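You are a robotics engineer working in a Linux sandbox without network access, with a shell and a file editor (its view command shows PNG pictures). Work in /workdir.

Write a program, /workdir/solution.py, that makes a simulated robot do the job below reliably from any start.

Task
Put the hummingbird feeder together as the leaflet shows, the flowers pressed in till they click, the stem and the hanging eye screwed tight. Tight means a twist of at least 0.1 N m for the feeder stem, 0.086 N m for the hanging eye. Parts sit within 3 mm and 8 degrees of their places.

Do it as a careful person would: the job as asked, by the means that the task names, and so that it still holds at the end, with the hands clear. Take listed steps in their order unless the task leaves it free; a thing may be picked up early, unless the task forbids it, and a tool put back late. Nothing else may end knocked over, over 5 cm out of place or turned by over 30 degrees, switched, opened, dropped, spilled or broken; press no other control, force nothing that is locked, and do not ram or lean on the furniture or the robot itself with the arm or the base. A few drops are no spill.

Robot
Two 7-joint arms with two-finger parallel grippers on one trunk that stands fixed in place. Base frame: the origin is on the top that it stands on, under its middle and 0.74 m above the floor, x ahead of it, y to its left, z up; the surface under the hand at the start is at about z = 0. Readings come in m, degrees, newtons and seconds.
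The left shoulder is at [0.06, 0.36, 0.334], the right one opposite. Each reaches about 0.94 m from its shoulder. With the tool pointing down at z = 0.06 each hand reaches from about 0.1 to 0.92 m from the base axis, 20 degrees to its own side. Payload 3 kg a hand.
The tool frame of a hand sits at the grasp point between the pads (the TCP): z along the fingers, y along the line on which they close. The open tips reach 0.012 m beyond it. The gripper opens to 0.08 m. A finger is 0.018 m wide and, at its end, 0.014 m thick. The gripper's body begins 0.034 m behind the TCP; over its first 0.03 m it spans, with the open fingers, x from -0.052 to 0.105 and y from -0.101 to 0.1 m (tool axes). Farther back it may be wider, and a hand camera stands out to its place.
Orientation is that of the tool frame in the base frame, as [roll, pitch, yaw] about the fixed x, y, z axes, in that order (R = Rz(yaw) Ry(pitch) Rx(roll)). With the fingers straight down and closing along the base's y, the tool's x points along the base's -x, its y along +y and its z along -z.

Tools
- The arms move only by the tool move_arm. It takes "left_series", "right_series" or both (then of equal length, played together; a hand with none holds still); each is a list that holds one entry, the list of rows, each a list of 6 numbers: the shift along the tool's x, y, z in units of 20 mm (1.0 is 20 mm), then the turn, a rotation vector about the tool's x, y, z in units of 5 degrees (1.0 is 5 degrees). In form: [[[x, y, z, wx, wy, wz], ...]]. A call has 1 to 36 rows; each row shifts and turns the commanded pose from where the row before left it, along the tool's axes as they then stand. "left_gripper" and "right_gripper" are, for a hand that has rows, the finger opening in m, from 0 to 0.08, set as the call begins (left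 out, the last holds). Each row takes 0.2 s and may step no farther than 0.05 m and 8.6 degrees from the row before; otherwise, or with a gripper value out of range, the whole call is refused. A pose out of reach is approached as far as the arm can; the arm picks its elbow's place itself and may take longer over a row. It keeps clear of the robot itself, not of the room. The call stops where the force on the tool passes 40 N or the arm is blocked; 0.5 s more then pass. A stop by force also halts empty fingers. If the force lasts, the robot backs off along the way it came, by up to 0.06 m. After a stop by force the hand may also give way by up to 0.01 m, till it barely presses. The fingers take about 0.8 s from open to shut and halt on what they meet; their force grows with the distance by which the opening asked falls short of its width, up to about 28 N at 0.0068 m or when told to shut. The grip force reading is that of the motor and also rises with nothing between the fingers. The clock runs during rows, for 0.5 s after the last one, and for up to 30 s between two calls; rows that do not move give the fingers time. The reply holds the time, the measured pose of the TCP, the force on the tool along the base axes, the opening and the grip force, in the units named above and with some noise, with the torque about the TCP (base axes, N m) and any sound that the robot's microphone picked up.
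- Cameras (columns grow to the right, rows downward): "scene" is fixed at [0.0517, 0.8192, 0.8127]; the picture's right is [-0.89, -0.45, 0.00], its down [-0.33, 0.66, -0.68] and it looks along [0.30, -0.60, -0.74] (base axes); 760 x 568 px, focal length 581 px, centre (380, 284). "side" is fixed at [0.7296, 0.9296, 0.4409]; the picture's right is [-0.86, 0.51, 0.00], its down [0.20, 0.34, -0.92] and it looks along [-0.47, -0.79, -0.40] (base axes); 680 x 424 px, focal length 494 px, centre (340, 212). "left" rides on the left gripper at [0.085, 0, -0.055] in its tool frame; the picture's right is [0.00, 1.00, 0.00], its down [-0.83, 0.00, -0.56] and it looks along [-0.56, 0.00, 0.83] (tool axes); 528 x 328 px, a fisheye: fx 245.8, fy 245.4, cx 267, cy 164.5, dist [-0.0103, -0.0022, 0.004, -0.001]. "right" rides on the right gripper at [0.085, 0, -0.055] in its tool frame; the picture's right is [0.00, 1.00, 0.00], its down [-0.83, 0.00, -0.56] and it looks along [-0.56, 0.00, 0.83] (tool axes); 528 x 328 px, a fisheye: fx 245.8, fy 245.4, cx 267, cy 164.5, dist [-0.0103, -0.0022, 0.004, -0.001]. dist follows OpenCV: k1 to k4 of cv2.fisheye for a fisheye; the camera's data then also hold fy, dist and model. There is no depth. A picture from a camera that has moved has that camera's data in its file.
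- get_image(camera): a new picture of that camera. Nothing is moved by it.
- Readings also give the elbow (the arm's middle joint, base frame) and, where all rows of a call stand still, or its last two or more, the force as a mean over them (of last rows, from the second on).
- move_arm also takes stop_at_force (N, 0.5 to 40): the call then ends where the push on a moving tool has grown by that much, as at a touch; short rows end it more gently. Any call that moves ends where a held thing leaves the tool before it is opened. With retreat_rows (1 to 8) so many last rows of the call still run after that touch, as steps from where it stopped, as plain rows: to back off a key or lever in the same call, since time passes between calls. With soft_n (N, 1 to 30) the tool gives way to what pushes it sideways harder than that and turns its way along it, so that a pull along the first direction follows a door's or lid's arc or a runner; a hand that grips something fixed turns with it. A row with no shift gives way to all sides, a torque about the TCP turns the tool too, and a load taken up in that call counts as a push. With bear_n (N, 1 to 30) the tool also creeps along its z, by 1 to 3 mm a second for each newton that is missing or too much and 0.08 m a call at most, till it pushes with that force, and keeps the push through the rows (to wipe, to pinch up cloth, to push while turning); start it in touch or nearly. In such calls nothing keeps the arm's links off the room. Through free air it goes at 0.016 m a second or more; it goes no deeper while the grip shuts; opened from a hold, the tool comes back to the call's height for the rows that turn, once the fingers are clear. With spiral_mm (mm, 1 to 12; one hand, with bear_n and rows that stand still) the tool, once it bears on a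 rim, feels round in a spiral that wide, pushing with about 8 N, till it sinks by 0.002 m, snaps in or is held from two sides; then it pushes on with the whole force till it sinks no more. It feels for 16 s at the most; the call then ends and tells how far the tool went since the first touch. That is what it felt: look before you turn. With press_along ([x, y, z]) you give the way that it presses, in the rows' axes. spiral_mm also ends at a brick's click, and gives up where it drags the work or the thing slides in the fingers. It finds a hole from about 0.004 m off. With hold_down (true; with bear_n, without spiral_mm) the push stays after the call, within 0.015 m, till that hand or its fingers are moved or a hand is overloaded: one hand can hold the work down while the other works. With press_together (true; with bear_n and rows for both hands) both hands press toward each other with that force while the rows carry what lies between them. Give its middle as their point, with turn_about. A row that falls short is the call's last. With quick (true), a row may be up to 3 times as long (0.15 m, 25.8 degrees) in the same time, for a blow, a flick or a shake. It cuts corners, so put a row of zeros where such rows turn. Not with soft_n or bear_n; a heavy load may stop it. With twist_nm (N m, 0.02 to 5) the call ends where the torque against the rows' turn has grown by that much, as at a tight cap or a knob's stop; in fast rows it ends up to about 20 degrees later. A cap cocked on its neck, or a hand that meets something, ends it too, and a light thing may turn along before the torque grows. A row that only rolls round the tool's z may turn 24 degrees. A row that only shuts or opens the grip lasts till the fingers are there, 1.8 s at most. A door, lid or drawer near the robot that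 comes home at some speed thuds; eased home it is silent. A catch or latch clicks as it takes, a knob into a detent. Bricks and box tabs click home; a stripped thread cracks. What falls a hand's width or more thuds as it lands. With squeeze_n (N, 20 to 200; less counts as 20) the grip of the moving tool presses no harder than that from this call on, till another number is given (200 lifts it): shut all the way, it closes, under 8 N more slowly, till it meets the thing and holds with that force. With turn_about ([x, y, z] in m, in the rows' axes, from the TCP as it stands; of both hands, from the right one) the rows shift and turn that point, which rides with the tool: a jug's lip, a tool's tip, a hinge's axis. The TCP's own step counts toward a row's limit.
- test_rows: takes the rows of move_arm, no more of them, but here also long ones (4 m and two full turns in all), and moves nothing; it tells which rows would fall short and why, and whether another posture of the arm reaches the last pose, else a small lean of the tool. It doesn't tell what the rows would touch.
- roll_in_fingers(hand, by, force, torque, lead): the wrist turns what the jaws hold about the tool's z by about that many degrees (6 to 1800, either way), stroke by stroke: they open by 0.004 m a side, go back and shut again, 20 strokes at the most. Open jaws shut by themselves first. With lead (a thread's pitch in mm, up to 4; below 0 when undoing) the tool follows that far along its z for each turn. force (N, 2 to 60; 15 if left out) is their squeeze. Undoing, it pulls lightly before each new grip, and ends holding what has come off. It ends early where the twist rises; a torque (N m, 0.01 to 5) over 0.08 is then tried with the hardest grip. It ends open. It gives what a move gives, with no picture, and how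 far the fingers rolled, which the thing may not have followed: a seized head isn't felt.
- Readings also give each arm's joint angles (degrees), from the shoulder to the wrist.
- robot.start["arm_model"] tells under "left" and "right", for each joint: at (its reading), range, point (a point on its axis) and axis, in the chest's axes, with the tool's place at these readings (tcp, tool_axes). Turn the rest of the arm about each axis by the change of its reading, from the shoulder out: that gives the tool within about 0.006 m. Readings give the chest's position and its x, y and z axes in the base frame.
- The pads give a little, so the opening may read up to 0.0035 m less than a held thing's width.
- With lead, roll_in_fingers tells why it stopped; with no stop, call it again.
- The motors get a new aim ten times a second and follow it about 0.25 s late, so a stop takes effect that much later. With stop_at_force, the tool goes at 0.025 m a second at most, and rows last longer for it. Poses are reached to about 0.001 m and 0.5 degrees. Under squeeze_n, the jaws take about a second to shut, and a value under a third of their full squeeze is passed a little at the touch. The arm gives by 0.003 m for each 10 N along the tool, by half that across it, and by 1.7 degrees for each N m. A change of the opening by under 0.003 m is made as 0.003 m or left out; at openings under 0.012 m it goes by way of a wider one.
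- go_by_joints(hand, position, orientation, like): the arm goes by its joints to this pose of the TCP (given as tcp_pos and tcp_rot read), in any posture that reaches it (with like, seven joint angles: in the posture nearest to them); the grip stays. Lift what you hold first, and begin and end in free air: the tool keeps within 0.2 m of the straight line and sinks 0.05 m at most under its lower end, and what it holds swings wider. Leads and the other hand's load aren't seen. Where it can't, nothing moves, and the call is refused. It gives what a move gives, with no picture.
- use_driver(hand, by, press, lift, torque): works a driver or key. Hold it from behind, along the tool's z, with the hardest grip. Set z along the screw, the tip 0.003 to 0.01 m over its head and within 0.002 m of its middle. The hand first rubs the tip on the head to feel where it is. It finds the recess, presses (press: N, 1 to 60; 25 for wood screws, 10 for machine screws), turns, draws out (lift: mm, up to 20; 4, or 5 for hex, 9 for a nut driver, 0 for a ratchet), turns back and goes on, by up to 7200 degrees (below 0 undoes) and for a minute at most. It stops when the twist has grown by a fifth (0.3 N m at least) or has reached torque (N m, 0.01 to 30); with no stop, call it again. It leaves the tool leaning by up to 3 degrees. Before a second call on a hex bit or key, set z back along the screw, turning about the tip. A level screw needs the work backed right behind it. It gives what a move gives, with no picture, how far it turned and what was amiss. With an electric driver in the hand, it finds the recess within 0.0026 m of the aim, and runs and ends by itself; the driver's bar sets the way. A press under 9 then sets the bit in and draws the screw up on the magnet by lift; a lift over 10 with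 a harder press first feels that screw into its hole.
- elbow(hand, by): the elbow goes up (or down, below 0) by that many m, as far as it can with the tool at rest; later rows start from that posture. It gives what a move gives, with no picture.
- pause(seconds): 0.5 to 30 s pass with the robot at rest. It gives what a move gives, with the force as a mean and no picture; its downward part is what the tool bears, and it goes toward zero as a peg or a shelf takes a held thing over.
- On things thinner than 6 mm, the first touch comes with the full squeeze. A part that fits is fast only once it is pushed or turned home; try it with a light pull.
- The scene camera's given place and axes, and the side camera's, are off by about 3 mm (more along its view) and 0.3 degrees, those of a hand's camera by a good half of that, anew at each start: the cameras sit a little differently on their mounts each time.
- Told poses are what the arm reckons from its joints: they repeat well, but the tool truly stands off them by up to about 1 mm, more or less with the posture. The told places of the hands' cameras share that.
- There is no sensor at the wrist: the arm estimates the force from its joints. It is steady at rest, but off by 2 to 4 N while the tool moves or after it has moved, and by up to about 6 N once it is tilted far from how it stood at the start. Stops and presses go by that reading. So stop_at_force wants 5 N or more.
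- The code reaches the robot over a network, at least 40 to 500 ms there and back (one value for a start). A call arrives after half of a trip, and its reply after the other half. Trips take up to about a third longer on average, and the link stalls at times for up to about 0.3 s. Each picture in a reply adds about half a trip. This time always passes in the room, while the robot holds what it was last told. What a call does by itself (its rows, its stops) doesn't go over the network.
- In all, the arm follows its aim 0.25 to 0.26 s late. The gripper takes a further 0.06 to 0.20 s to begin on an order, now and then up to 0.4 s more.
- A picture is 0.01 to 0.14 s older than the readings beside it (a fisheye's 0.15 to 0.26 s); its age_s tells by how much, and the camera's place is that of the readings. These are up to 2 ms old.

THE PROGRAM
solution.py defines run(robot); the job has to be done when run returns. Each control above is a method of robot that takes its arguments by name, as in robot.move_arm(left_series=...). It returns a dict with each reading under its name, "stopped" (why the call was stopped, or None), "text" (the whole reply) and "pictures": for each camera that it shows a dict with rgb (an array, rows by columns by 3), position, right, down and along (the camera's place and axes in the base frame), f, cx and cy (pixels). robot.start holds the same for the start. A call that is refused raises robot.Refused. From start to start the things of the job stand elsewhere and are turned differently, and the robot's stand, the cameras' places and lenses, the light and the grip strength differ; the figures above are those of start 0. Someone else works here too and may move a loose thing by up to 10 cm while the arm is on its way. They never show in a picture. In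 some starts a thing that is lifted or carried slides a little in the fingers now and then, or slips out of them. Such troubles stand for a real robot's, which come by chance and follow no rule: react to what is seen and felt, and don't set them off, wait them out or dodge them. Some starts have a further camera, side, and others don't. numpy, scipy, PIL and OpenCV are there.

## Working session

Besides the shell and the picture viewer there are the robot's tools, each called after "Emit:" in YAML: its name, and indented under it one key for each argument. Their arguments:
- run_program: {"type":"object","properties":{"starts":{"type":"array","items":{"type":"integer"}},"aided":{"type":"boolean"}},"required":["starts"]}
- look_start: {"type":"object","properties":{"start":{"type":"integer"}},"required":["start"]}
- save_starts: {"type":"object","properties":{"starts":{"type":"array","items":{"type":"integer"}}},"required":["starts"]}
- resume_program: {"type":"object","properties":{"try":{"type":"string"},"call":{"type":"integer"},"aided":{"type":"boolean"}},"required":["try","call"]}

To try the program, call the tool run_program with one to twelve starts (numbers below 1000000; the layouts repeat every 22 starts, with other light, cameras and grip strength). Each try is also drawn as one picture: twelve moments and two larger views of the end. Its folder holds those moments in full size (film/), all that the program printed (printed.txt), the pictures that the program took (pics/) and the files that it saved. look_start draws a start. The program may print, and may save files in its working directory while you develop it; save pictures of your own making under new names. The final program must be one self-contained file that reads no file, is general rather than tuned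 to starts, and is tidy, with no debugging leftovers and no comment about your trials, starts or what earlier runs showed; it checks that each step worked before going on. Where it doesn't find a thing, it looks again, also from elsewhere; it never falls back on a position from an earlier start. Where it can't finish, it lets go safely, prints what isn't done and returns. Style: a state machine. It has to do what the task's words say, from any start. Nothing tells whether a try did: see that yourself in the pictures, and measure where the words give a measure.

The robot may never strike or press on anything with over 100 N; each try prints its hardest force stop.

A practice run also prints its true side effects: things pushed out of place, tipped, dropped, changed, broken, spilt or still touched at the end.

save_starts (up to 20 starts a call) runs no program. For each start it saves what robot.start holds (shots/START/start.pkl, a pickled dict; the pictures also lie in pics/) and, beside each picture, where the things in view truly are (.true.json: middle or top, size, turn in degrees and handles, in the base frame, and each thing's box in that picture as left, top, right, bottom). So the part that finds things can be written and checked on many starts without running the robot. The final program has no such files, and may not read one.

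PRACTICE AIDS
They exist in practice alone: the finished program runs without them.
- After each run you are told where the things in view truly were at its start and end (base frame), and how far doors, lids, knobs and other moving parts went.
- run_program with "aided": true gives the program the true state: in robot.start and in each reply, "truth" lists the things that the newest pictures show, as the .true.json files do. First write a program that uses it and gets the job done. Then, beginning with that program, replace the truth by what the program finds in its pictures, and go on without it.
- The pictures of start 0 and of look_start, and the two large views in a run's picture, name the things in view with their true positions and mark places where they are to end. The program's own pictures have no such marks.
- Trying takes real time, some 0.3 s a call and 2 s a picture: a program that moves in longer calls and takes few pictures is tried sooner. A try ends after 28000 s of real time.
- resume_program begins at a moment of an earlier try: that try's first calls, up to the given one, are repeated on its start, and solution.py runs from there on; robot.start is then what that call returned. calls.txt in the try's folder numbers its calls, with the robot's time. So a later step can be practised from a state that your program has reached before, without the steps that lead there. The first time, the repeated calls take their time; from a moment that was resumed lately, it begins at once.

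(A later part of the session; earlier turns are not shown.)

```bash
cd /workdir; cat src/i_world.py src/g_parts.py src/h_find.py
```

```text
# --------------------------------------------------------------------------------------------
# What is known about the table
# --------------------------------------------------------------------------------------------

SMALL_PARTS = {"red": ((PERCHES,), 30 * MM), "brass": ((FLOWERS, EYES), 21 * MM),
               "teal": ((BEADS,), 18 * MM), "green": ((MOATS,), 34 * MM)}
LUMP = Shape("dark", [lathe([(30, -12), (30, 28)], 10)], spacing=20)
UNSEEN = Shape("dark", [box((130, 800), (-1000, 1000), (0, 160)), Solid(
    [(x, y, z) for y in (-1000, 1000) for x, z in ((520, 0), (640, 270), (800, 270), (800, 0))])],
    spacing=300)
NEXT_TABLE = Shape("dark", [box((-300, 900), (0, 600), (0, 250))], spacing=300)


class Thing:
    """A part at a pose, or, unless posed, just a patch of colour that may be one of some kinds.
    A part on a thread is not fast till it is tight; it has so many degrees yet to turn."""

    def __init__(self, kinds, T, posed=True):
        self.kinds, self.T, self.posed = kinds, T, posed
        self.fast, self.to_turn = True, 0.0

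    @property
    def part(self):
        return self.kinds[0]

    @property
    def centre(self):
        return apply(self.T, self.part.shape.middle) if self.posed else self.T[:3, 3]

    @property
    def small(self):
        return self.part not in (COVERS, GUARDS, STEMS)

    def body(self):
        return self.part.shape if self.posed else LUMP, self.T


class World:
    """The poses of the leaflet, the block and the basin, the loose parts and the seated ones."""

    def __init__(self):
        self.leaflet = self.block = self.basin = None
        self.ends = None
        self.loose, self.seated = [], []

    @property
    def wall(self):
        return 0.76 if self.leaflet is None else self.leaflet[0, 3] + LEAFLET_DEPTH * MM + 0.01

    def count(self, part):
        return sum(thing.part is part and thing.fast for thing in self.seated)

    def base(self, step):
        """The pose of what the part of this step goes on."""
        return next(T for shape, T in self.feeder() if shape is step.base)

    def feeder(self):
        return [(BASIN, self.basin)] + [thing.body() for thing in self.seated]

    def free_places(self, step):
        taken = [thing.T[:3, 3] for thing in self.seated if thing.part is step.part]
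        return [place for place in step.places if all(
            np.linalg.norm(apply(self.base(step), place[:3, 3]) - p) > 0.02 for p in taken)]

    def seat(self, thing, step):
        """Counts the loose thing as seated if it lies in one of the step's free places."""
        for place, spin in product(self.free_places(step), step.spins):
            seat = self.base(step) @ place @ spin
            off = inv(seat) @ thing.T
            if step.spins is ANY_SPIN:
                seat = seat @ turn(2, heading(off[:, 0]))
            apart = apply(thing.T, step.part.shape.middle) - apply(seat, step.part.shape.middle)
            if np.linalg.norm(apart) < 3 * MM and gap_between(seat, thing.T)[1] < 8:
                thing.T = seat
                self.loose.remove(thing)
                self.seated.append(thing)
                return True
        return False

    def known(self, without=()):
        """The (shape, pose) of everything whose pose is known."""
        fixed = [(LEAFLET, self.leaflet), (BLOCK, self.block), (BASIN, self.basin)]
        return [(shape, T) for shape, T in fixed if T is not None and shape not in without] + [
            thing.body() for thing in self.seated + self.loose
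            if thing.posed and thing not in without]

    def obstacles(self, without=()):
        found = self.known(without) + [thing.body() for thing in self.loose
                                       if not thing.posed and thing not in without]
        if self.ends is None:
            return found + [(UNSEEN, np.eye(4))]
        return found + [(NEXT_TABLE, shift(y=self.ends[0] - 0.7)),
                        (NEXT_TABLE, shift(y=self.ends[1] + 0.1))]

    def ground(self, xy):
        """The height of what a loose part lies on at these places."""
        points = np.concatenate([xy, np.full(np.shape(xy)[:-1] + (1,), 0.01)], axis=-1)
        z = np.zeros(points.shape[:-1])
        if self.block is not None:
            z[BLOCK.distance(apply(inv(self.block), points)) < 0] = BLOCK_TOP * MM
        if self.count(COVERS):
            z[np.linalg.norm(xy - self.basin[:2, 3], axis=-1) < 0.076] = (
                BASIN_RIM + COVER_PLATE) * MM
        return z

    def move_feeder(self, D):
        """Moves the basin and all that is seated on it; it stays level."""
        former, T = self.basin, D @ self.basin
        self.basin = frame(T[:3, 3], UP, T[:3, 1])
        for thing in self.seated:
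            thing.T = self.basin @ inv(former) @ thing.T

    def chart(self, views, colour=None, without=(), **region):
        """A chart of the robot's own table, without the leaflet and the known things of a colour."""
        hidden = [(shape, T) for shape, T in self.known(without)
                  if shape.colour == colour or shape is LEAFLET]
        chart = Chart(views, hidden, **region)
        chart.valid = (chart.xy[..., 1] > self.ends[0]) & (chart.xy[..., 1] < self.ends[1])
        for shape, T in hidden:
            if shape in (LEAFLET, BLOCK, COVER):
                chart.valid &= ~chart.covered(shape, T, T[2, 3] + 2 * MM, 8 * MM)
        return chart

    def survey(self, views):
        """Finds everything anew in views of the whole table."""
        used = [thing.part for thing in self.seated]
        self.loose, self.leaflet, self.block = [], None, None
        self.ends = table_ends(Chart(views))
        chart = self.chart(views)
        self.leaflet, self.block = (fit.T if fit else None
                                    for fit in (find_leaflet(chart), find_block(chart)))
        chart = self.chart(views)
        self.locate_feeder(chart)
        if COVERS not in used:
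            self.add(COVERS, find_cover(chart))
        if GUARDS not in used:
            self.add(GUARDS, find_guard(self.chart(views, "red"), self.known()))
        if STEMS not in used:
            self.add(STEMS, find_standing_stem(self.chart(views, "brass"), lambda xy: 6 * MM * (
                self.ground(xy) > 0), self.known()))
        self.restock(views)

    def add(self, part, fit):
        if fit:
            self.loose.append(Thing((part,), fit.T))

    def locate_feeder(self, chart):
        T = find_covered_basin(chart) if self.count(COVERS) else find_basin(chart)
        if T is None:
            raise Setback("the basin is not to be seen")
        if self.basin is None:
            self.basin = T
        T = min((T @ Q for Q in QUARTERS), key=lambda T: gap_between(T, self.basin)[1])
        self.move_feeder(T @ inv(self.basin))
        if self.count(COVERS):
            self.follow_feeder(chart.views)

    def follow_feeder(self, views):
        """Corrects the pose of the feeder by its cover and perches; tells by how many degrees it
        has turned clockwise."""
        blockers = [body for body in self.known() if body[0] not in (BASIN, COVER, PERCH)]
        fit = best_fit(COVER_AND_PERCHES, [self.basin @ turn(2, -a) for a in (0, 6, 12)], views,
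                       blockers)
        if fit.support < 0.3:
            raise Setback("the feeder cannot be made out")
        D = fit.T @ inv(self.basin)
        self.move_feeder(D)
        return -heading(D[:, 0])

    def restock(self, views, middle=None, radius=0.13):
        """Lists the patches of colour that no known thing explains, all over the table or round
        a point, and strikes off the small things that are plainly gone."""
        region = {} if middle is None else dict(low=middle[:2] - radius - 0.04,
                                                high=middle[:2] + radius + 0.04)

        def within(point):
            return middle is None or np.linalg.norm((point - middle)[:2]) < radius

        for colour, (kinds, size) in SMALL_PARTS.items():
            small = [thing for thing in self.loose if thing.part in kinds and within(thing.centre)]
            chart = self.chart(views, colour, small, **region)
            z = self.ground(chart.xy) + 0.012
            image = chart.map(colour, z, 3)
            for thing in small:
                if chart.area(image, thing.centre, 0.7 * size) < 25 and all(
                        view.seen(thing.centre[None], self.known([thing]))[0] for view in views):
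                    self.loose.remove(thing)
            listed = [thing for thing in self.loose if thing.part in kinds]
            for spot in filter(within, chart.spots(image, z, size)):
                if all(np.linalg.norm((thing.centre - spot)[:2]) > size for thing in listed):
                    self.loose.append(Thing(kinds, pose(spot), posed=False))
                    continue
                thing = min(listed, key=lambda thing: np.linalg.norm((thing.centre - spot)[:2]))
                if not thing.posed:
                    thing.T = pose(spot)

    def identify(self, thing, views):
        """Finds out what the thing is and how it lies; tells whether the views show that well."""
        blockers = self.known([thing])
        ground = float(self.ground(thing.centre[:2]))
        fits = [find_pose(part, thing.centre, views, blockers, ground, [thing.T][:thing.posed])
                for part in thing.kinds]
        fit, part = max(zip(fits, thing.kinds), key=lambda pair: pair[0].score * pair[0].support)
        if fit.support < 0.4 or fit.purities.mean() < 0.3:
            return False
        thing.kinds, thing.T, thing.posed = (part,), self.rested(part, fit.T), True
        return True

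    def rested(self, part, T):
        """The pose, made level and set on the ground if it is nearly so."""
        about = pose(part.shape.middle)
        if part is BEADS and T[2, 2] < 0:
            T = T @ about @ FLIP @ inv(about)
        if angle(T[:3, 2], UP * np.sign(T[2, 2])) < 5 and part not in (PERCHES, STEMS):
            T = frame(apply(T, part.shape.middle), UP * np.sign(T[2, 2]), T[:3, 1]) @ inv(about)
        corners = apply(T, part.shape.corners)
        lowest = corners[np.argmin(corners[:, 2])]
        drop = lowest[2] - self.ground(lowest[:2])
        return moved(T, -UP * drop) if abs(drop) < 3 * MM else T


# --------------------------------------------------------------------------------------------
# The parts of the kit and the ways to hold them
# --------------------------------------------------------------------------------------------

class Grip:
    """The tool's pose in the frame of the part, the width between the pads, and a rating. With a
    fitting grip the part can be seated; it still holds if the tool stays back by spare."""

    def __init__(self, T, width, cost, fitting, spare):
        self.T, self.width, self.cost, self.fitting, self.spare = T, width, cost, fitting, spare

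    def backed(self, by):
        return Grip(self.T @ shift(z=-by), self.width, self.cost + 80 * by, self.fitting, 0.0)


def grips(at, width, spins, leans, cost=0.0, fitting=False, back=None, spare=4, skew=np.eye(4)):
    """Grips that come down the z axis of the frame at (mm) and close along its y, spun about
    that z and leaning about that y. With back, the finger tips stay that far above its origin."""
    found = []
    for spin, lean in product(spins, leans):
        T = turn(1, lean) @ DOWN @ shift(z=-3 * MM * abs(np.sin(np.radians(lean))))
        if back is not None:
            T[2, 3] = (back + max(-12 * T[2, 2], -4) + 9 * abs(T[2, 0])) * MM
        T = pose(at[:3, 3] * MM, at[:3, :3]) @ turn(2, spin) @ T @ skew
        found.append(Grip(T, width * MM, cost + 0.25 * (min(abs(lean), 60) / 45) ** 2, fitting,
                          spare * MM))
    return found


def orientations(period, step, most_tilt):
    """Turns that cover all the ways in which a part with this symmetry about z can lie."""
    count = int(41253 / step ** 2)
    tilts = np.degrees(np.arccos(np.linspace(1, -1, count)))
    leanings = (turn(2, np.arange(count) * 137.508) @ turn(1, tilts)
                @ turn(2, np.arange(count) * -137.508))[tilts <= most_tilt]
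    rolls = turn(2, np.arange(0, max(period, 1), step))
    return (leanings[:, None] @ rolls).reshape(-1, 4, 4)


class Part:
    """A kind of part. Its outline is the same after a turn of period degrees about its z (0: any
    turn); twists are the turns that only its holes tell apart."""

    def __init__(self, name, shape, period, holds, step=15, most_tilt=180, twists=(), slide=0.0):
        self.name, self.shape, self.period, self.grips = name, shape, period, holds
        self.turns = orientations(period, step, most_tilt)[:, :3, :3].astype(np.float32)
        self.twists = twists
        self.slide = slide * MM
        self.cell = max(np.linalg.norm(s.corners - shape.middle, axis=1).max()
                        for s in shape.solids) / 14
        self.dots = (thinned(np.concatenate([s.surface(self.cell) for s in shape.solids]),
                             0.8 * self.cell) - shape.middle).astype(np.float32)


ALL_ROUND, BOTH_WAYS, SIDES = range(0, 360, 15), (0, 180), (0, 90, 180, 270)
COARSE_ROUND = range(0, 360, 30)
FLIP = turn(0, 180)
BAR = shift(PERCH_BAR_X, 0, PERCH_BAR_Z)

PERCHES = Part("perch", PERCH, 360, [
    *grips(shift(z=PERCH_PEG), 12.2, BOTH_WAYS, range(-48, 49, 8), 0, True, 1.5, 8),
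    *grips(shift(z=PERCH_PEG) @ FLIP, 8.3, SIDES, range(-90, 91, 15), 0.1, back=3.5),
    *grips(shift(z=26), 12.2, BOTH_WAYS, (-180, -150, -120, -90, -70, 70, 90, 120, 150), 0.4),
    *(grip for side in (-90, 90) for grip in grips(
        BAR @ turn(0, side), 5.8, range(0, 360, 45), range(-75, 76, 25), 0.3, back=6, spare=7)),
    *grips(BAR, 44, BOTH_WAYS, range(-180, 180, 20), 0.6, spare=9)])

FLOWERS = Part("feeding flower", FLOWER, 60, [
    *grips(shift(z=FLOWER_DISC), 13.4, ALL_ROUND, range(-50, 51, 10), fitting=True, back=0.8),
    *grips(shift(z=FLOWER_PEG) @ FLIP, 8, COARSE_ROUND, range(-90, 91, 15), 0.1, back=1),
    *grips(shift(z=FLOWER_DISC), 13.4, COARSE_ROUND, (-90, -70, 70, 90), 0.5, back=0.8)])

COVERS = Part("feeder cover", COVER, 0, grips(
    shift(z=COVER_PLATE), 34, ALL_ROUND, range(-40, 41, 10), fitting=True, back=2), 7, 45,
    turn(2, np.arange(0, 90, 3)))

STEMS = Part("feeder stem", STEM, 0, [
    *grips(shift(z=STEM_TOP - 24), 5.8, ALL_ROUND, (0,), fitting=True),
    *grips(shift(z=STEM_COLLAR - 30), 11.6, ALL_ROUND, (-120, -105, -90, 90, 105, 120))], 5)

GUARDS = Part("rain guard", GUARD, 0, [
    *grips(shift(z=GUARD_DOME), 29.8, ALL_ROUND, (-48, 48), fitting=True, back=2),
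    *grips(shift(z=GUARD_DOME), 29.8, ALL_ROUND, (-24, 0, 24), 1.0, True, 2)],
    most_tilt=0, slide=38)

BEADS = Part("bead", BEAD, 0, [
    *(grip for at in (np.eye(4), shift(z=BEAD_TOP) @ FLIP) for grip in grips(
        at, 24.8, COARSE_ROUND, (-20, 0, 20), fitting=at[2, 2] > 0, back=2)),
    *grips(shift(z=BEAD_TOP / 2), 24.8, COARSE_ROUND, (-90, -60, 60, 90), 0.3),
< truncated lines 313-348 >
..._(self, part, base, places, spins, depth, entered, thread=None):
        self.part, self.base, self.spins, self.thread = part, base, spins, thread
        self.places = [pose(T[:3, 3] * MM, T[:3, :3]) for T in places]
        self.depth, self.entered = depth * MM, entered * MM


ANY_SPIN = list(turn(2, np.arange(0, 360, 20)))
FLOWER_SINKS = 8.0
GUARD_SEAT = 46.0
BEAD_SEAT = GUARD_SEAT + GUARD_TOP
MOAT_SEAT = BEAD_SEAT + BEAD_TOP
EYE_SEAT = 142.7

STEPS = [
    Step(PERCHES, BASIN, PERCH_SEATS, [np.eye(4)], PERCH_PEG, 13),
    Step(COVERS, BASIN, [shift(z=BASIN_RIM)], QUARTERS, STUD_TOP - BASIN_RIM, 17),
    Step(FLOWERS, COVER, [Q @ shift(PORT_RADIUS, 0, COVER_PLATE - FLOWER_SINKS) for Q in QUARTERS],
         ANY_SPIN, FLOWER_SINKS + 1, 5.5),
    Step(STEMS, COVER, [shift(z=POST_TOP - BASIN_RIM)], ANY_SPIN, STUD_TOP - POST_TOP, 6,
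         STEM_THREAD),
    Step(GUARDS, STEM, [shift(z=GUARD_SEAT)], ANY_SPIN, STEM_TOP - GUARD_SEAT, 67),
    Step(BEADS, STEM, [shift(z=BEAD_SEAT)], ANY_SPIN, STEM_TOP - BEAD_SEAT, 48),
    Step(MOATS, STEM, [shift(z=MOAT_SEAT)], ANY_SPIN, STEM_TOP - MOAT_SEAT, 31),
    Step(EYES, MOAT, [shift(z=EYE_SEAT - MOAT_SEAT)], ANY_SPIN, STEM_TOP - EYE_SEAT, 9.5,
         EYE_THREAD)]


# --------------------------------------------------------------------------------------------
# Finding things in the pictures
# --------------------------------------------------------------------------------------------

CELL = 0.004
FLAT = (20, 20, 0.3, 0.1, 0.1, 15)


class Chart:
    """What several views show on a level over the table, as a map with x down and y across."""

    def __init__(self, views, blockers=(), low=(-0.08, -1.0), high=(0.84, 1.0)):
        self.views = views
        self.xy = np.stack(np.meshgrid(*(np.arange(a, b, CELL) for a, b in zip(low, high)),
                                       indexing="ij"), axis=-1)
        self.open = [view.open_to_table(blockers) for view in views]
        self.valid = np.ones(self.xy.shape[:2], bool)

    def points(self, z):
        return np.dstack([self.xy, np.broadcast_to(z, self.valid.shape)])

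    def map(self, cue, z, thinnest=1):
        """The cue on that level; lines thinner than so many pixels are left out."""
        points, total, weights = self.points(z), 0.0, 0.03
        for view, open_sight in zip(self.views, self.open):
            image = cv2.morphologyEx(view.cue(cue), cv2.MORPH_OPEN, np.ones((thinnest, thinnest)))
            uv, rays = view.project(points), unit(points - view.eye)
            weight = sample(open_sight, uv) * view.inside(uv) * rays[..., 2] ** 6
            total, weights = total + weight * sample(image, uv), weights + weight
        return (total / weights * self.valid).astype(np.float32)

    def covered(self, shape, T, z, margin):
        return shape.distance(apply(inv(T), self.points(z))) < margin

    def area(self, image, middle, radius):
        """How many mm² of the map are filled within the radius."""
        return image[np.linalg.norm(self.xy - middle[:2], axis=2) < radius].sum() * (CELL / MM) ** 2

    def spots(self, image, z, radius, least=110):
        """The middles of the patches in the map that have at least so many mm²."""
        image, points = ramp(image, 0.2, 0.7), self.points(z)
        found = []
        while True:
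            smooth = cv2.GaussianBlur(image, (0, 0), 0.4 * radius / CELL)
            middle = points[np.unravel_index(np.argmax(smooth), smooth.shape)]
            for _ in range(3):
                if self.area(image, middle, radius) < least:
                    return found
                near = np.linalg.norm(self.xy - middle[:2], axis=2) < radius
                middle = np.average(points[near], axis=0, weights=image[near])
            image[np.linalg.norm(self.xy - middle[:2], axis=2) < radius + CELL] = 0
            found.append(middle)

    def best_match(self, image, *zones):
        """Where the map agrees best with zones of (weight, test of the offsets x and y in mm)."""
        x, y = np.mgrid[-70:71, -70:71] * CELL / MM
        kernel = sum(weight * test(x, y) / test(x, y).sum() for weight, test in zones)
        score = cv2.filter2D(image, -1, kernel, borderType=cv2.BORDER_CONSTANT)
        best = np.unravel_index(np.argmax(score), score.shape)
        return self.xy[best], score[best]


def ring(inner, outer):
    return lambda x, y: (np.hypot(x, y) >= inner) & (np.hypot(x, y) < outer)


def strip(near, far, inner, outer):
    return lambda x, y: (x >= near) & (x < far) & (np.abs(y) >= inner) & (np.abs(y) < outer)


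def nearest_views(views, point, count=3):
    seeing = [view for view in views if view.seen(point[None])[0]]
    return sorted(seeing, key=lambda view: np.linalg.norm(view.eye - point))[:count]


def best_fit(shape, guesses, views, blockers=(), sigma=FLAT):
    views = nearest_views(views, apply(guesses[0], shape.middle)) or views
    fits = [refine([Fit(shape, T, sigma)], views, blockers, slack=1) for T in guesses]
    return max(fits, key=lambda fit: fit.support)


def table_ends(chart):
    """The y at which the robot's own table ends on either side."""
    rows = (chart.xy[:, 0, 0] > 0.1) & (chart.xy[:, 0, 0] < 0.68)
    wood = chart.map("wood", 0)[rows].mean(axis=0) + chart.map("red", 0)[rows].mean(axis=0)
    ys = chart.xy[0, :, 1]
    gaps = ys[(wood < 0.3) & (np.abs(ys) > 0.42) & (
        chart.map("green", 0)[rows].mean(axis=0) < 0.1)]
    return max(gaps[gaps < 0], default=-1.0), min(gaps[gaps > 0], default=1.0)


def find_leaflet(chart):
    far = chart.xy[..., 0] > 0.4
    xy, score = chart.best_match(
        chart.map("pale", 0.005) * far, (1, strip(5, 60, 0, 210)), (-0.7, strip(-35, -5, 0, 210)),
        (-0.3, strip(0, 40, 225, 275)))
    if score > 0.4:
        return best_fit(LEAFLET, [pose((*xy, 0)) @ turn(2, a) for a in (-4, 0, 4)], chart.views)
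    return None


def find_block(chart):
    green = chart.map("green", BLOCK_TOP * MM) > 0.5
    labels, _ = ndimage.label(ndimage.binary_opening(green, iterations=2))
    sizes = np.bincount(labels.ravel())[1:]
    if sizes.max(initial=0) * CELL ** 2 < 0.02:
        return None
    xy, (a, b), yaw = cv2.minAreaRect(chart.xy[labels == np.argmax(sizes) + 1].astype(np.float32))
    return best_fit(BLOCK, [pose((*xy, 0)) @ turn(2, yaw + 90 * (a > b))], chart.views)


def find_basin(chart):
    """The open basin; the four sockets tell how it is turned."""
    pale = chart.map("pale", SOCKET_TOP * MM)
    red = cv2.dilate(chart.map("red", GUARD_TOP * MM), np.ones((7, 7)))
    xy, score = chart.best_match(pale - 2 * red, (0.3, ring(0, 25)), (0.7, ring(25, 70)),
                                 (-1, ring(80, 105)))
    if score < 0.3:
        return None
    image = pale + chart.map("red", SOCKET_TOP * MM)
    x, y = np.moveaxis((chart.xy - xy) / MM, 2, 0)
    sockets = np.sum((image * np.exp(4j * np.arctan2(y, x)))[ring(83, 99)(x, y)])
    yaw = np.degrees(np.angle(sockets)) / 4
    return best_fit(BASIN, [pose((*xy, 0)) @ turn(2, yaw + a) for a in (-4, 4)], chart.views).T


def perch_marks(yaw):
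    def test(x, y):
        off = np.radians(wrap(heading((x, y)) - yaw, 90))
        out, across = np.hypot(x, y) * np.cos(off), np.hypot(x, y) * np.abs(np.sin(off))
        return (out > 84) & (out < 124) & (across < np.where(out > 116, 22, 5))
    return test


def find_covered_basin(chart):
    """Roughly where the basin stands, by the four perches that stick out all round."""
    red = chart.map("red", 0.036)
    xy, score, yaw = max(((*chart.best_match(red, (1, perch_marks(yaw)), (-1, ring(84, 135))), yaw)
                          for yaw in range(0, 90, 4)), key=lambda match: match[1])
    return pose((*xy, 0)) @ turn(2, yaw) if score > 0.15 else None


def find_cover(chart):
    xy, score = chart.best_match(chart.map("red", COVER_PLATE * MM), (1, ring(0, 74)),
                                 (-0.5, ring(80, 100)))
    return best_fit(COVER, [pose((*xy, 0))], chart.views) if score > 0.5 else None


def find_guard(chart, blockers):
    red, pale = chart.map("red", 0.043), chart.map("pale", 0.012)
    xy, score = chart.best_match(red + 0.5 * cv2.blur(pale, (25, 25)) * (red > 0.3),
                                 (1, ring(0, 14)), (-1, ring(20, 40)))
    return best_fit(GUARD, [pose((*xy, 0))], chart.views, blockers) if score > 0.5 else None


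def find_standing_stem(chart, floor, blockers):
    """The stem shows at the same spot on all the levels of its height, and its shaft is brass
    from wherever it is seen."""
    image = np.mean([cv2.dilate(chart.map("brass", z), np.ones((2, 2)))
                     for z in np.arange(0.04, 0.125, 0.012)], axis=0)
    image, fits = cv2.blur(image, (2, 2)), []
    for _ in range(3):
        xy = chart.xy[np.unravel_index(np.argmax(image), image.shape)]
        image[np.linalg.norm(chart.xy - xy, axis=2) < 0.02] = 0
        fit = best_fit(STEM, [pose((*xy, floor(xy)))], chart.views, blockers, (20, 20, 1, 2, 2, 1))
        shaft = apply(fit.T, np.outer(np.arange(40, 90, 3) * MM, UP))
        fit.score = np.mean(np.concatenate([[0.0], *(
            sample(view.cue("brass"), view.project(shaft)[None])[0][view.seen(shaft, blockers)]
            for view in chart.views)]))
        fits.append(fit)
    fit = max(fits, key=lambda fit: fit.score)
    return fit if fit.score > 0.5 else None


class Patch:
    """The pixels round a point, on a square grid across the line of sight: what speaks for the
    part being there (up to 1) and what against (down to -1)."""

    def __init__(self, view, centre, wanted, cell, half, blockers):
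        self.view, self.blockers, self.cell = view, blockers, cell
        self.axes = frame(centre, centre - view.eye, view.camera[:3, 1])[:3, :3]
        self.distance = np.linalg.norm(centre - view.eye)
        grid = np.mgrid[-half:half, -half:half].reshape(2, -1).T + 0.5
        self.points = centre + grid * cell @ self.axes[:, :2].T
        uv = view.project(self.points)
        self.colour = sample(view.cue(wanted.cue), uv[None])[0]
        alike = [(shape, T) for shape, T in blockers if shape.colour == wanted.colour]
        telling = view.seen(view.eye + 2 * (self.points - view.eye) * 0.6, alike)
        against = np.where(view.seen(self.points, blockers), 1.0, 0.15)
        self.evidence = np.where(telling, self.colour - (1 - self.colour) * against, -0.1)

    def rate(self, shape, T):
        """The evidence within the visible outline in mm², and that outline's area."""
        eye = apply(inv(T), self.view.eye)
        rays = apply(inv(T), self.points) - eye
        depth = np.min([solid.entry(eye, rays) for solid in shape.solids], axis=0)
        met = np.flatnonzero(np.isfinite(depth))
        hits = apply(T, eye + rays[met] * depth[met, None] * 0.995)
        met = met[self.view.seen(hits, self.blockers)]
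        return np.array([self.evidence[met].sum(), len(met)]) * (self.cell / MM) ** 2


def hole_contrast(shape, T, views, blockers=(), most=1):
    """From -1 where the holes that should show are missing to 1 where they are plainly dark."""
    contrasts = []
    for view in views:
        for cue, points, outward in shape.contours(apply(inv(T), view.eye))[1:]:
            points, outward = apply(T, points), outward @ T[:3, :3].T
            seen = view.seen(points, blockers)
            if seen.sum() > 4:
                inner, outer = (sample(view.cue(cue), view.project(
                    points[seen] + side * 1.5 * MM * outward[seen])[None]) for side in (-1, 1))
                contrasts.append(np.clip(np.mean(inner - outer) / 0.2 - 1, -1, most))
    return np.mean(contrasts) if contrasts else 0.0


def rough_poses(part, centre, views, blockers, ground, count):
    """The poses whose outlines match the colour near this point best, as different as can be."""
    half, play = 16, 7
    number = np.arange(len(part.turns))
    total, rows, aims = np.zeros(len(number)), [], []
    for view in views:
        patch = Patch(view, centre, part.shape, part.cell, half + play, blockers)
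        p = part.dots @ (np.swapaxes(part.turns, 1, 2) @ patch.axes.astype(np.float32))
        cells = p[..., :2] / (part.cell * (1 + p[..., 2:] / patch.distance)) * 0.95 + half
        cells = np.clip(cells.astype(int), 0, 2 * half - 1)
        outline = np.zeros((len(number), 4 * half * half), np.float32)
        outline[number[:, None], cells[..., 0] * 2 * half + cells[..., 1]] = 1
        windows = np.lib.stride_tricks.sliding_window_view(
            patch.evidence.reshape(2 * (half + play), -1).astype(np.float32), (2 * half,) * 2)
        scores = outline @ windows.reshape(-1, 4 * half * half).T
        total += scores.max(axis=1)
        rows += list(patch.axes.T[:2])
        aims += list((np.array(np.divmod(scores.argmax(axis=1), 2 * play + 1)) - play) * part.cell)
    lowest = (part.turns[:, 2] @ (part.shape.corners - part.shape.middle).T).min(axis=1)
    rows, aims = np.array(rows + [0.25 * UP]), np.array(aims + [0.25 * (ground - lowest - centre[2])])
    offsets = np.linalg.lstsq(rows, aims, rcond=None)[0]
    total -= 2 * np.minimum(np.sum((rows @ offsets - aims) ** 2, axis=0) / part.cell ** 2, 9)
    found = []
    for _ in range(count):
        best = np.argmax(total)
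        if np.isinf(total[best]):
            break
        R = part.turns[best].astype(float)
        found.append(pose(centre + offsets[:, best] - R @ part.shape.middle,
                          Rotation.from_matrix(R).as_matrix()))
        alike = angle(part.turns[:, :, 2], R[:, 2]) < 25
        if part.period > 90:
            alike &= np.abs(wrap(angle(part.turns[:, :, 0], R[:, 0]), part.period)) < 25
        total[alike] = -np.inf
    return found


def appraise(fit, part, views, blockers):
    """Gives the fit its score, by which it compares with others, and its share of true colour."""
    centre = apply(fit.T, part.shape.middle)
    rates = np.array([Patch(view, centre, part.shape, part.cell / 2, 32, blockers).rate(
        part.shape, fit.T) for view in views])
    fit.purities = rates[:, 0] / np.maximum(rates[:, 1], 1)
    fit.score = (rates[:, 0].mean() * (0.5 + 0.5 * fit.support)
                 + 30 * hole_contrast(part.shape, fit.T, views, blockers))
    return fit


def find_pose(part, centre, views, blockers, ground, former=()):
    """The best pose of this part near the point, however it lies."""
    guesses = rough_poses(part, centre, views, blockers, ground, 5)
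    if len(part.twists):
        T = refine([Fit(part.shape, guesses[0])], views, blockers).T
        about = pose(part.shape.middle)
        guesses = sorted((T @ about @ twist @ inv(about) for twist in part.twists),
                         key=lambda T: -hole_contrast(part.shape, T, views, blockers, 9))[:2]
    fits = [refine([Fit(part.shape, T, (8, 8, 8, 20, 20, 20))], views, blockers, (5, 5, 3, 3, 2, 2))
            for T in [*guesses, *former]]
    return max((appraise(fit, part, views, blockers) for fit in fits), key=lambda fit: fit.score)
```

```bash
cd /workdir; cat tmp/z_dev.py tmp/lib.py tmp/s1.py tmp/ed.py tmp/build.sh
```

```text
# ---- dev harness
import pickle, time, io, base64, zlib, traceback, os
np.set_printoptions(precision=2, suppress=True, linewidth=200)
NAMED = {k: v for k, v in list(globals().items()) if isinstance(v, (Shape, Part))}
for _p in (PERCHES, FLOWERS, COVERS, STEMS, GUARDS, BEADS, MOATS, EYES):
    NAMED.update({f"{_p.name}#{i}": g for i, g in enumerate(_p.grips)})
for _k, _t in (("stemthread", STEM_THREAD), ("eyethread", EYE_THREAD)):
    NAMED.update({f"{_k}#{i}": g for i, g in enumerate(_t.running + _t.firm)})
NAMED.update({f"step{i}": s for i, s in enumerate(STEPS)}); NAMED.update({f"state{s.name}": s for s in State})
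CLASSES = {k: v for k, v in list(globals().items()) if isinstance(v, type) and v.__module__ == Job.__module__}
NAMED.update(CLASSES)
IDS = {id(v): k for k, v in NAMED.items()}
class _P(pickle.Pickler):
    def persistent_id(self, o):
        if DEV.get("robot") is not None and o is DEV["robot"]: return "robot"
        if id(o) in IDS: return IDS[id(o)]
        if isinstance(o, View): return ("view", dict(o.__dict__, rgb=o.rgb.astype(np.uint8), cues={}))
        if isinstance(o, dict) and "pictures" in o and o["pictures"]: return ("dict", {k: v for k, v in o.items() if k != "pictures"})
class _U(pickle.Unpickler):
    def persistent_load(self, k):
        if k == "robot": return DEV.get("robot")
        if isinstance(k, tuple):
            if k[0] == "dict": return k[1]
            v = View.__new__(View); v.__dict__.update(k[1]); v.rgb = v.rgb.astype(np.float32); return v
        return NAMED[k]
def dumps(o): f = io.BytesIO(); _P(f).dump(o); return f.getvalue()
def loads(b): return _U(io.BytesIO(b)).load()
DEV = dict(n=0, t=0, job=None)
def log(*a):
    if DEV.get("robot") is None: return print(*a)
    with open("log.txt", "a") as f: print(f"[{DEV['n']} {DEV['t']:.0f}s]", *a, file=f)
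def keep(tag, o):
    if DEV.get("robot") is None: return
    with open("events.pkl", "ab") as f: pickle.dump((DEV["n"], tag, dumps(o)), f)
_call = Arms.call
def _logged(self, control, **kw):
    try: r = _call(self, control, **kw)
    except Setback as e:
        log("REFUSED", e, kw.get("hand"), self.joints(kw["hand"]) if "hand" in kw else "", np.round(kw.get("like", 0))); raise
    DEV["n"] += 1; DEV["t"] = r.get("t", DEV["t"])
    if r.get("truth"): DEV["truth"] = r["truth"]
    if control != "get_image":
        h = kw.get("hand") or next((x for x in HANDS if x + "_series" in kw), None)
        opts = {k: (round(v, 4) if isinstance(v, float) else v) for k, v in kw.items() if k not in ("hand", "position", "orientation", "like") and "series" not in k}
        extra = {k: v for k, v in r.items() if k not in ("t", "text", "pictures", "truth", "stopped") and "joints allow" not in k and not any(k.endswith(e) for e in ("tcp_pos", "tcp_rot", "ft_force", "wrist_torque", "finger_gap", "gripper_force", "joint angles", "elbow", "mean force")) and not k.startswith("chest")}
        with open("moves.txt", "a") as f:
            print(DEV["n"], control, h or "", opts, *((np.array(r[h + "_tcp_pos"]) * 1000, "F", np.array(r[h + "_ft_force"]), "M", np.array(r[h + "_wrist_torque"]), "gap %.1f" % (r[h + "_finger_gap"] * 1000), r[h + "_gripper_force"]) if h else ()), (r["stopped"] or "")[:70], extra or "", file=f)
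        with open("texts.txt", "a") as f: print(DEV["n"], r.get("text"), file=f)
    return r
Arms.call = _logged
_refine = refine
def refine(fits, views, blockers=(), *a, **k):
    r = _refine(fits, views, blockers, *a, **k)
    job = DEV["job"]
    if job and job.state.name in ("ALIGN", "CHECK", "FETCH", "HAND_OVER", "INSERT", "START_THREAD", "SCREW", "RELEASE", "TIGHTEN", "CHECK_SCREW") and fits[0].stiffness[0, 0] != 1 / (8 * MM):
        log("  fit", *(f"| {IDS.get(id(f.shape))} d{f.drift()[:3] * 1000} r{np.degrees(f.drift()[3:])} sup{f.supports} n{f.counts}" for f in fits))
        keep("fit", (fits, views, blockers))
    return r
def _wrap(name):
    inner = getattr(Job, name)
    def method(self):
        keep("state " + name, self); c = time.process_time()
        try:
            nxt = inner(self)
        except Exception as e:
            DEV.setdefault("setbacks", []).append(f"{DEV['n']} {name}: {e}")
            log(name.upper(), "SETBACK", e, "" if isinstance(e, Setback) else traceback.format_exc()); raise
        log(name.upper(), "->", nxt.name, (self.thing.part.name, self.thing.centre.round(3), "tilt %.0f" % angle(self.thing.T[:3, 2], UP)) if name == "inspect" and self.thing else (self.hand if name == "fetch" else ""), "cpu %.0f" % (time.process_time() - c))
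        return nxt
    setattr(Job, name, method)
def instrument():
    for s in State:
        if hasattr(Job, s.name.lower()): _wrap(s.name.lower())
_survey = World.survey
def _survey2(self, views, *a, **k):
    keep("survey", views); r = _survey(self, views, *a, **k)
    log("  survey", [(t.part.name[-6:], *(t.centre[:2] * 1000).round().astype(int).tolist()) for t in self.loose]); return r
World.survey = _survey2
SNAP = None
def run(robot):
    DEV["robot"] = robot; instrument()
    if SNAP:
        DEV["n"] = SNAP[0]; job = loads(zlib.decompress(base64.b64decode(SNAP[1]))); job.arms.readings.update(robot.start)
    else:
        job = Job(robot)
    DEV["job"] = job
    try:
        job.run()
    except Exception:
        log(traceback.format_exc()); print(traceback.format_exc()[-400:])
    keep("state end", job)
    print("seated", len(job.world.seated), "t %.0f" % DEV["t"], "cpu %.0f" % time.process_time(), [x[:70] for x in DEV.get("setbacks", [])[:5]], len(DEV.get("setbacks", [])))

_play = Arms.play
def _play2(self, hand, poses, opening=None, **o):
    ok = _play(self, hand, poses, opening, **o)
    if ok and DEV.get("robot") is not None:
        D = self.tool(hand) @ inv(poses[-1])
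        with open("moves.txt", "a") as f: print("      off aim", (self.tool(hand)[:3, 3] - poses[-1][:3, 3]) * 1000, np.degrees(rotvec(D[:3, :3])), file=f)
    return ok
Arms.play = _play2


def _yaws(self, tag):
    if not (DEV.get("robot") is not None and DEV["robot"].start.get("truth")): return
    keep_ = self.arms.reply, self.arms.resting
    self.arms.call('get_image', camera='scene'); self.arms.reply, self.arms.resting = keep_
    y = {t['name'].split()[-1]: (t['yaw'], t['centre']) for t in DEV['truth'] if t['name'] in ('feeder basin', 'feeder stem', 'hanging eye')}
    s = ['TRUE', tag]
    if 'basin' in y: s += ['basin %.1f' % y['basin'][0], 'off', (np.array(y['basin'][1][:2]) - self.world.basin[:2, 3]) * 1000, 'dyaw %.1f' % wrap(y['basin'][0] - heading(self.world.basin[:, 0]), 90)]
    if 'stem' in y and 'basin' in y: s += ['stem-basin %.1f z %.4f' % (wrap(y['stem'][0] - y['basin'][0]), y['stem'][1][2])]
    if 'eye' in y and 'stem' in y and self.step.part is EYES: s += ['eye-stem %.1f z %.4f' % (wrap(y['eye'][0] - y['stem'][0]), y['eye'][1][2])]
    log(*s)
_stroke = Job.stroke
def _stroke2(self, axis, degrees, push, **o):
    if self.state is State.START_THREAD: _yaws(self, 'engage')
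    r = _stroke(self, axis, degrees, push, **o)
    _yaws(self, 'stroke %.0f/%.0f grip %.0f' % (r, degrees, self.arms.readings[self.hand + '_gripper_force'])); return r
Job.stroke = _stroke2
import glob,pickle,time,sys,json
for _f in sorted(glob.glob('/workdir/src/[a-y]_*.py')): exec(compile(open(_f).read(),_f,'exec'))
from PIL import Image
np.set_printoptions(precision=3,suppress=True,linewidth=200)
def save(rows,name='/workdir/tmp/v.png'):
    R=[]
    for r in rows:
        h=max(i.shape[0] for i in r); R.append(np.hstack([np.pad(i,((0,h-i.shape[0]),(0,2),(0,0))) for i in r]))
    w=max(r.shape[1] for r in R)
    Image.fromarray(np.vstack([np.pad(r,((0,2),(0,w-r.shape[1]),(0,0))) for r in R])).save(name)
def grid(ims,cols,name='/workdir/tmp/v.png'): save([ims[i:i+cols] for i in range(0,len(ims),cols)],name)
def overlay(view,shape,T,size=300,half=None,blockers=(),text='',cue=None):
    rows=contour_rows(shape,T,view,blockers,2)
    c=view.project(apply(T,shape.middle))
    uv=view.project(rows[:,:3])
    if half is None: half=max(np.abs(uv-c).max()+6,12) if len(uv) else 60
    s=size/(2*half); M=np.array([[s,0,size/2-s*c[0]],[0,s,size/2-s*c[1]]])
    src=(255*(view.rgb/255)**0.8) if cue is None else np.dstack([view.cue(cue)*255]*3)
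    im=cv2.warpAffine(src.astype(np.uint8),M,(size,size),flags=cv2.INTER_CUBIC)
    for p,r in zip(uv,rows):
        q=(M@[*p,1]*16).round().astype(int)
        cv2.circle(im,tuple(q),14,(0,255,0) if r[7]>0.3 and abs(r[6])<1 else (0,80,255),-1,cv2.LINE_AA,4)
    cv2.putText(im,text,(2,12),0,0.42,(255,255,255),1)
    return im
def start(n): return pickle.load(open(f'/workdir/shots/{n}/start.pkl','rb'))
def data(name): 
    D=pickle.load(open(f'/workdir/runs/{name}/shots.pkl','rb')); return D

def mkview(s):
    h=s['hand'];o=HANDS[h=='left'];T=s['pose'][h]
    bl=[(PALM_BODY,T)]+[(FINGER_SHADOW,T@F) for F in finger_poses(s['gap'][h])]+hand_shapes(s['pose'][o],s['gap'][o])+FIXTURES
    return View(s['pic'],T@s['mount'],bl,np.concatenate([robot_balls(k,s['q'][k],0.08)[0] for k in HANDS]))
exec(open('/workdir/tmp/z_dev.py').read())
def events(name):
    f=open(f'/workdir/runs/{name}/events.pkl','rb'); E=[]
    try:
        while True: E.append(pickle.load(f))
    except EOFError: return E
def state(name,n,tag='state'):
    return loads(next(b for k,t,b in events(name) if k==n and tag in t and t.startswith('state')))
def showfits(name,calls,size=220,cols=6):
    ims=[]
    for k,t,b in events(name):
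        if t=='fit' and k in calls:
            fits,views,bl=loads(b)
            for f in fits:
                for v in views[:2]: ims.append(overlay(v,f.shape,f.T,size,blockers=list(bl)+[(o.shape,o.T) for o in fits if o is not f],text=str(k)))
    grid(ims,cols)
exec(open('/workdir/tmp/fake.py').read())
def survey_views(name):
    """the views of the first survey, rebuilt from the saved pictures"""
    E=events(name); return loads(next(b for k,t,b in E if t=='survey'))
def pic_view(name,file,job):
    def cam(f):
        j=json.load(open(f'/workdir/runs/{name}/pics/{f}.json')); return j,pose(j['position'],np.array([j['right'],j['down'],j['along']]).T)
    h=file.split('_')[1]; first=state(name,0); j0,C0=cam('000_'+h); j,C=cam(file)
    T=C@inv(C0)@first.arms.tool(h); T=pose(T[:3,3],Rotation.from_matrix(T[:3,:3]).as_matrix())
    j['rgb']=np.array(Image.open(f'/workdir/runs/{name}/pics/{file}.png').convert('RGB'))
    return View(j,T@job.arms.mount[h],[(PALM_BODY,T),*FIXTURES,*((FINGER_SHADOW,T@F) for F in finger_poses(0.08))])
def hand_pics(name): return [f[:-4] for f in sorted(os.listdir(f'/workdir/runs/{name}/pics')) if f.endswith(('left.png','right.png')) and not f.startswith('000')]
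exec(open('tmp/lib.py').read())
showfits(sys.argv[1],list(map(int,sys.argv[2:])) or range(99999),size=300,cols=4)
def sub(f,a,b,n=1):
    p='/workdir/src/'+f+'.py' if '/' not in f else f; s=open(p).read()
    assert s.count(a)>=1, ('missing',f,a[:60])
    assert n==0 or s.count(a)==n, ('count',s.count(a),f,a[:60])
    open(p,'w').write(s.replace(a,b))
def span(f,a,b,new):
    p='/workdir/src/'+f+'.py' if '/' not in f else f; s=open(p).read()
    i=s.index(a); j=s.index(b,i+1) if b else len(s)
    open(p,'w').write(s[:i]+new+s[j:])
#!/bin/bash
# usage: build.sh [extra files] -> solution.py ; SNAP="try call" embeds the state saved at that call
cd /workdir; cat src/[a-y]_*.py "$@" > solution.py
if [ -n "$SNAP" ]; then python - $SNAP >> solution.py <<'PY'
import sys,pickle,zlib,base64
f=open(f'/workdir/runs/{sys.argv[1]}/events.pkl','rb'); got=None
try:
    while True:
        n,tag,b=pickle.load(f)
        if n==int(sys.argv[2]) and tag.startswith('state') and (len(sys.argv)<4 or sys.argv[3] in tag) and got is None: got=(tag,b)
except EOFError: pass
print('SNAP =',(int(sys.argv[2]),base64.b64encode(zlib.compress(got[1])).decode())); print(got[0],file=sys.stderr)
PY
fi
python -m py_compile solution.py && wc -l solution.py
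```

```bash
cd /workdir/runs/029_start26; grep -v "  fit" log.txt | cut -c1-230 | sed -n '1,200p' | tail -75; grep -n -i "stop\|force" moves.txt | grep -v stop_at_force | cut -c1-260 | head
```

```text
[360 556s] CHOOSE -> INSPECT  cpu 0
[370 572s] INSPECT -> FETCH ('feeding flower', array([ 0.2 , -0.19,  0.01]), 'tilt 0') cpu 3
[379 585s] FETCH -> ALIGN left cpu 1
[393 605s] ALIGN -> INSERT  cpu 1
[395 608s] INSERT -> RELEASE  cpu 0
[398 612s] RELEASE -> CHECK  cpu 0
[401 613s] CHECK -> CHOOSE  cpu 0
[401 613s] CHOOSE -> INSPECT  cpu 0
[413 637s] INSPECT -> CHOOSE ('hanging eye', array([ 0.48, -0.11,  0.01]), 'tilt 28') cpu 2
[413 637s] CHOOSE SETBACK no feeding flower is to be seen 
[417 644s] RECOVER -> SURVEY  cpu 0
[440 674s]   survey [(' guard', 403, 436), ('r stem', 407, -69), ('flower', 476, -110), ('flower', 484, 582), ('bead', 174, 649), ('t moat', 350, 677)]
[440 674s] SURVEY -> CHOOSE  cpu 8
[440 674s] CHOOSE -> INSPECT  cpu 0
[447 693s] INSPECT -> CHOOSE ('hanging eye', array([0.49, 0.57, 0.01]), 'tilt 88') cpu 2
[447 693s] CHOOSE -> INSPECT  cpu 0
[456 709s] INSPECT -> FETCH ('feeding flower', array([ 0.48, -0.11,  0.01]), 'tilt 126') cpu 2
[460 729s] FETCH -> INSPECT left cpu 12
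[468 742s] INSPECT SETBACK the feeding flower cannot be made out 
[472 748s] RECOVER -> SURVEY  cpu 0
[496 784s]   survey [(' guard', 403, 436), ('r stem', 407, -68), ('flower', 477, -110), ('flower', 482, 579), ('bead', 177, 647), ('t moat', 348, 677)]
[496 784s] SURVEY -> CHOOSE  cpu 8
[496 784s] CHOOSE -> INSPECT  cpu 0
[503 804s] INSPECT -> CHOOSE ('hanging eye', array([0.49, 0.57, 0.01]), 'tilt 89') cpu 2
[503 804s] CHOOSE -> INSPECT  cpu 0
[512 820s] INSPECT SETBACK the feeding flower cannot be made out 
[516 828s] RECOVER -> SURVEY  cpu 0
[539 860s]   survey [(' guard', 402, 436), ('r stem', 407, -68), ('flower', 420, -788), ('flower', 380, -784), ('flower', 476, -110), ('flower', 484, 580), ('flower', 147, -877), ('flower', 473, -822), ('flower', 470, -778), ('flo
[539 860s] SURVEY -> CHOOSE  cpu 8
[539 860s] CHOOSE -> INSPECT  cpu 0
[546 878s] INSPECT -> CHOOSE ('hanging eye', array([0.49, 0.57, 0.01]), 'tilt 86') cpu 2
[546 878s] CHOOSE -> INSPECT  cpu 0
[550 886s] INSPECT -> CHOOSE ('feeding flower', array([ 0.44, -0.77,  0.01]), 'tilt 0') cpu 0
[550 886s] CHOOSE -> INSPECT  cpu 0
[551 888s] INSPECT SETBACK the right arm was stopped: stopped (right hand): the force on the tool passed its limit at 41 N (the readings are from after the stop); the commanded pose is now the measured one 
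[555 894s] RECOVER -> SURVEY  cpu 0
[578 925s]   survey [(' guard', 403, 436), ('r stem', 407, -69), ('flower', 477, -110), ('flower', 482, 579), ('bead', 176, 648), ('t moat', 349, 676)]
[578 925s] SURVEY -> CHOOSE  cpu 8
[578 925s] CHOOSE -> INSPECT  cpu 0
[585 944s] INSPECT -> CHOOSE ('hanging eye', array([0.49, 0.57, 0.01]), 'tilt 87') cpu 2
[585 944s] CHOOSE -> INSPECT  cpu 0
[594 962s] INSPECT SETBACK the feeding flower cannot be made out 
[598 969s] RECOVER -> SURVEY  cpu 0
[622 999s]   survey [(' guard', 403, 436), ('r stem', 407, -69), ('flower', 476, -111), ('flower', 484, 581), ('bead', 176, 648), ('t moat', 351, 677)]
[622 999s] SURVEY -> CHOOSE  cpu 8
[622 999s] CHOOSE -> INSPECT  cpu 0
[629 1018s] INSPECT -> CHOOSE ('hanging eye', array([0.49, 0.57, 0.01]), 'tilt 89') cpu 2
[629 1018s] CHOOSE -> INSPECT  cpu 0
[638 1034s] INSPECT -> FETCH ('feeding flower', array([ 0.48, -0.11,  0.01]), 'tilt 127') cpu 2
[643 1051s] FETCH -> INSPECT left cpu 9
[651 1064s] INSPECT SETBACK the feeding flower cannot be made out 
[655 1071s] RECOVER -> SURVEY  cpu 0
[680 1107s]   survey [(' guard', 403, 436), ('r stem', 408, -69), ('flower', 478, -110), ('flower', 481, 578), ('bead', 178, 647), ('t moat', 347, 676)]
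[680 1107s] SURVEY -> CHOOSE  cpu 7
[680 1107s] CHOOSE -> INSPECT  cpu 0
[687 1126s] INSPECT -> CHOOSE ('hanging eye', array([0.49, 0.57, 0.01]), 'tilt 87') cpu 2
[687 1126s] CHOOSE -> INSPECT  cpu 0
[696 1142s] INSPECT SETBACK the feeding flower cannot be made out 
[700 1149s] RECOVER -> SURVEY  cpu 0
[724 1180s]   survey [(' guard', 402, 436), ('r stem', 407, -69), ('flower', 476, -110), ('flower', 413, -794), ('flower', 376, -814), ('flower', 483, 581), ('flower', 567, -986), ('flower', 225, -881), ('flower', 187, -915), ('fl
[724 1180s] SURVEY -> CHOOSE  cpu 7
[724 1180s] CHOOSE -> INSPECT  cpu 0
[731 1198s] INSPECT -> CHOOSE ('hanging eye', array([0.49, 0.57, 0.01]), 'tilt 86') cpu 1
[731 1198s] CHOOSE -> INSPECT  cpu 0
[733 1205s] INSPECT SETBACK the right arm was stopped: stopped (right hand): the force on the tool passed its limit at 109 N (the readings are from after the stop); the commanded pose is now the measured one 
[737 1210s] RECOVER -> SURVEY  cpu 0
[760 1242s]   survey [(' guard', 403, 436), ('r stem', 407, -69), ('flower', 477, -110), ('flower', 432, -820), ('flower', 396, -797), ('flower', 483, 579), ('flower', 366, -822), ('flower', 436, -789), ('flower', 266, -898), ('fl
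[760 1242s] SURVEY -> CHOOSE  cpu 7
[760 1242s] CHOOSE -> INSPECT  cpu 0
[767 1261s] INSPECT -> CHOOSE ('hanging eye', array([0.49, 0.57, 0.01]), 'tilt 87') cpu 2
[767 1261s] CHOOSE -> INSPECT  cpu 0
[771 1270s] INSPECT -> CHOOSE ('feeding flower', array([ 0.44, -0.79,  0.01]), 'tilt 0') cpu 0
[771 1270s] CHOOSE -> INSPECT  cpu 0
[772 1272s] INSPECT SETBACK the right arm was stopped: stopped (right hand): the force on the tool passed its limit at 40 N (the readings are from after the stop); the commanded pose is now the measured one 
[773 1274s] FINISH -> DONE  cpu 0
527:551 go_by_joints right {} [ 467.9 -777.7  138.6] F [0.4 0.4 0.2] M [ 0.18 -0.06 -0.02] gap 80.1 0.0 stopped (right hand): the force on the tool passed its limit at 41 N ( {'stops so far': '1, the hardest at 41 N', 'stopped (right hand)': 'the force on the 
528:552 move_arm right {} [ 469.  -778.   139.1] F [0.5 1.1 0.9] M [ 0.    0.08 -0.02] gap 80.1 0.0  {'stops so far': '1, the hardest at 41 N'}
530:553 move_arm right {'right_gripper': 0.08} [ 469.  -778.   139.1] F [0.6 1.2 0.9] M [-0.01  0.09 -0.02] gap 80.1 0.1  {'stops so far': '1, the hardest at 41 N'}
534:555 move_arm right {'right_gripper': 0.08} [ 480.6 -778.   181.9] F [1.5 2.1 0.4] M [-0.11  0.22  0.08] gap 80.1 0.1  {'stops so far': '1, the hardest at 41 N'}
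536:556 go_by_joints right {} [ 347.6 -580.3  370.6] F [-0.4  1.4  1.9] M [ 0.06 -0.08  0.14] gap 80.1 0.0  {'stops so far': '1, the hardest at 41 N'}
537:557 go_by_joints left {} [407.1 630.  370.6] F [ 0.2 -0.6  0.3] M [ 0.2  -0.03 -0.1 ] gap 80.1 0.0  {'stops so far': '1, the hardest at 41 N'}
538:558 pause  {'seconds': 0.5}  {'stops so far': '1, the hardest at 41 N'}
539:560 go_by_joints left {} [527.1 409.7 370.2] F [0.2 0.8 0.8] M [ 0.14 -0.11  0.05] gap 80.1 0.0  {'stops so far': '1, the hardest at 41 N'}
540:561 pause  {'seconds': 0.5}  {'stops so far': '1, the hardest at 41 N'}
541:563 go_by_joints left {} [527.4  49.5 370.5] F [1.  0.4 0.6] M [0.11 0.01 0.03] gap 80.1 0.1  {'stops so far': '1, the hardest at 41 N'}
```

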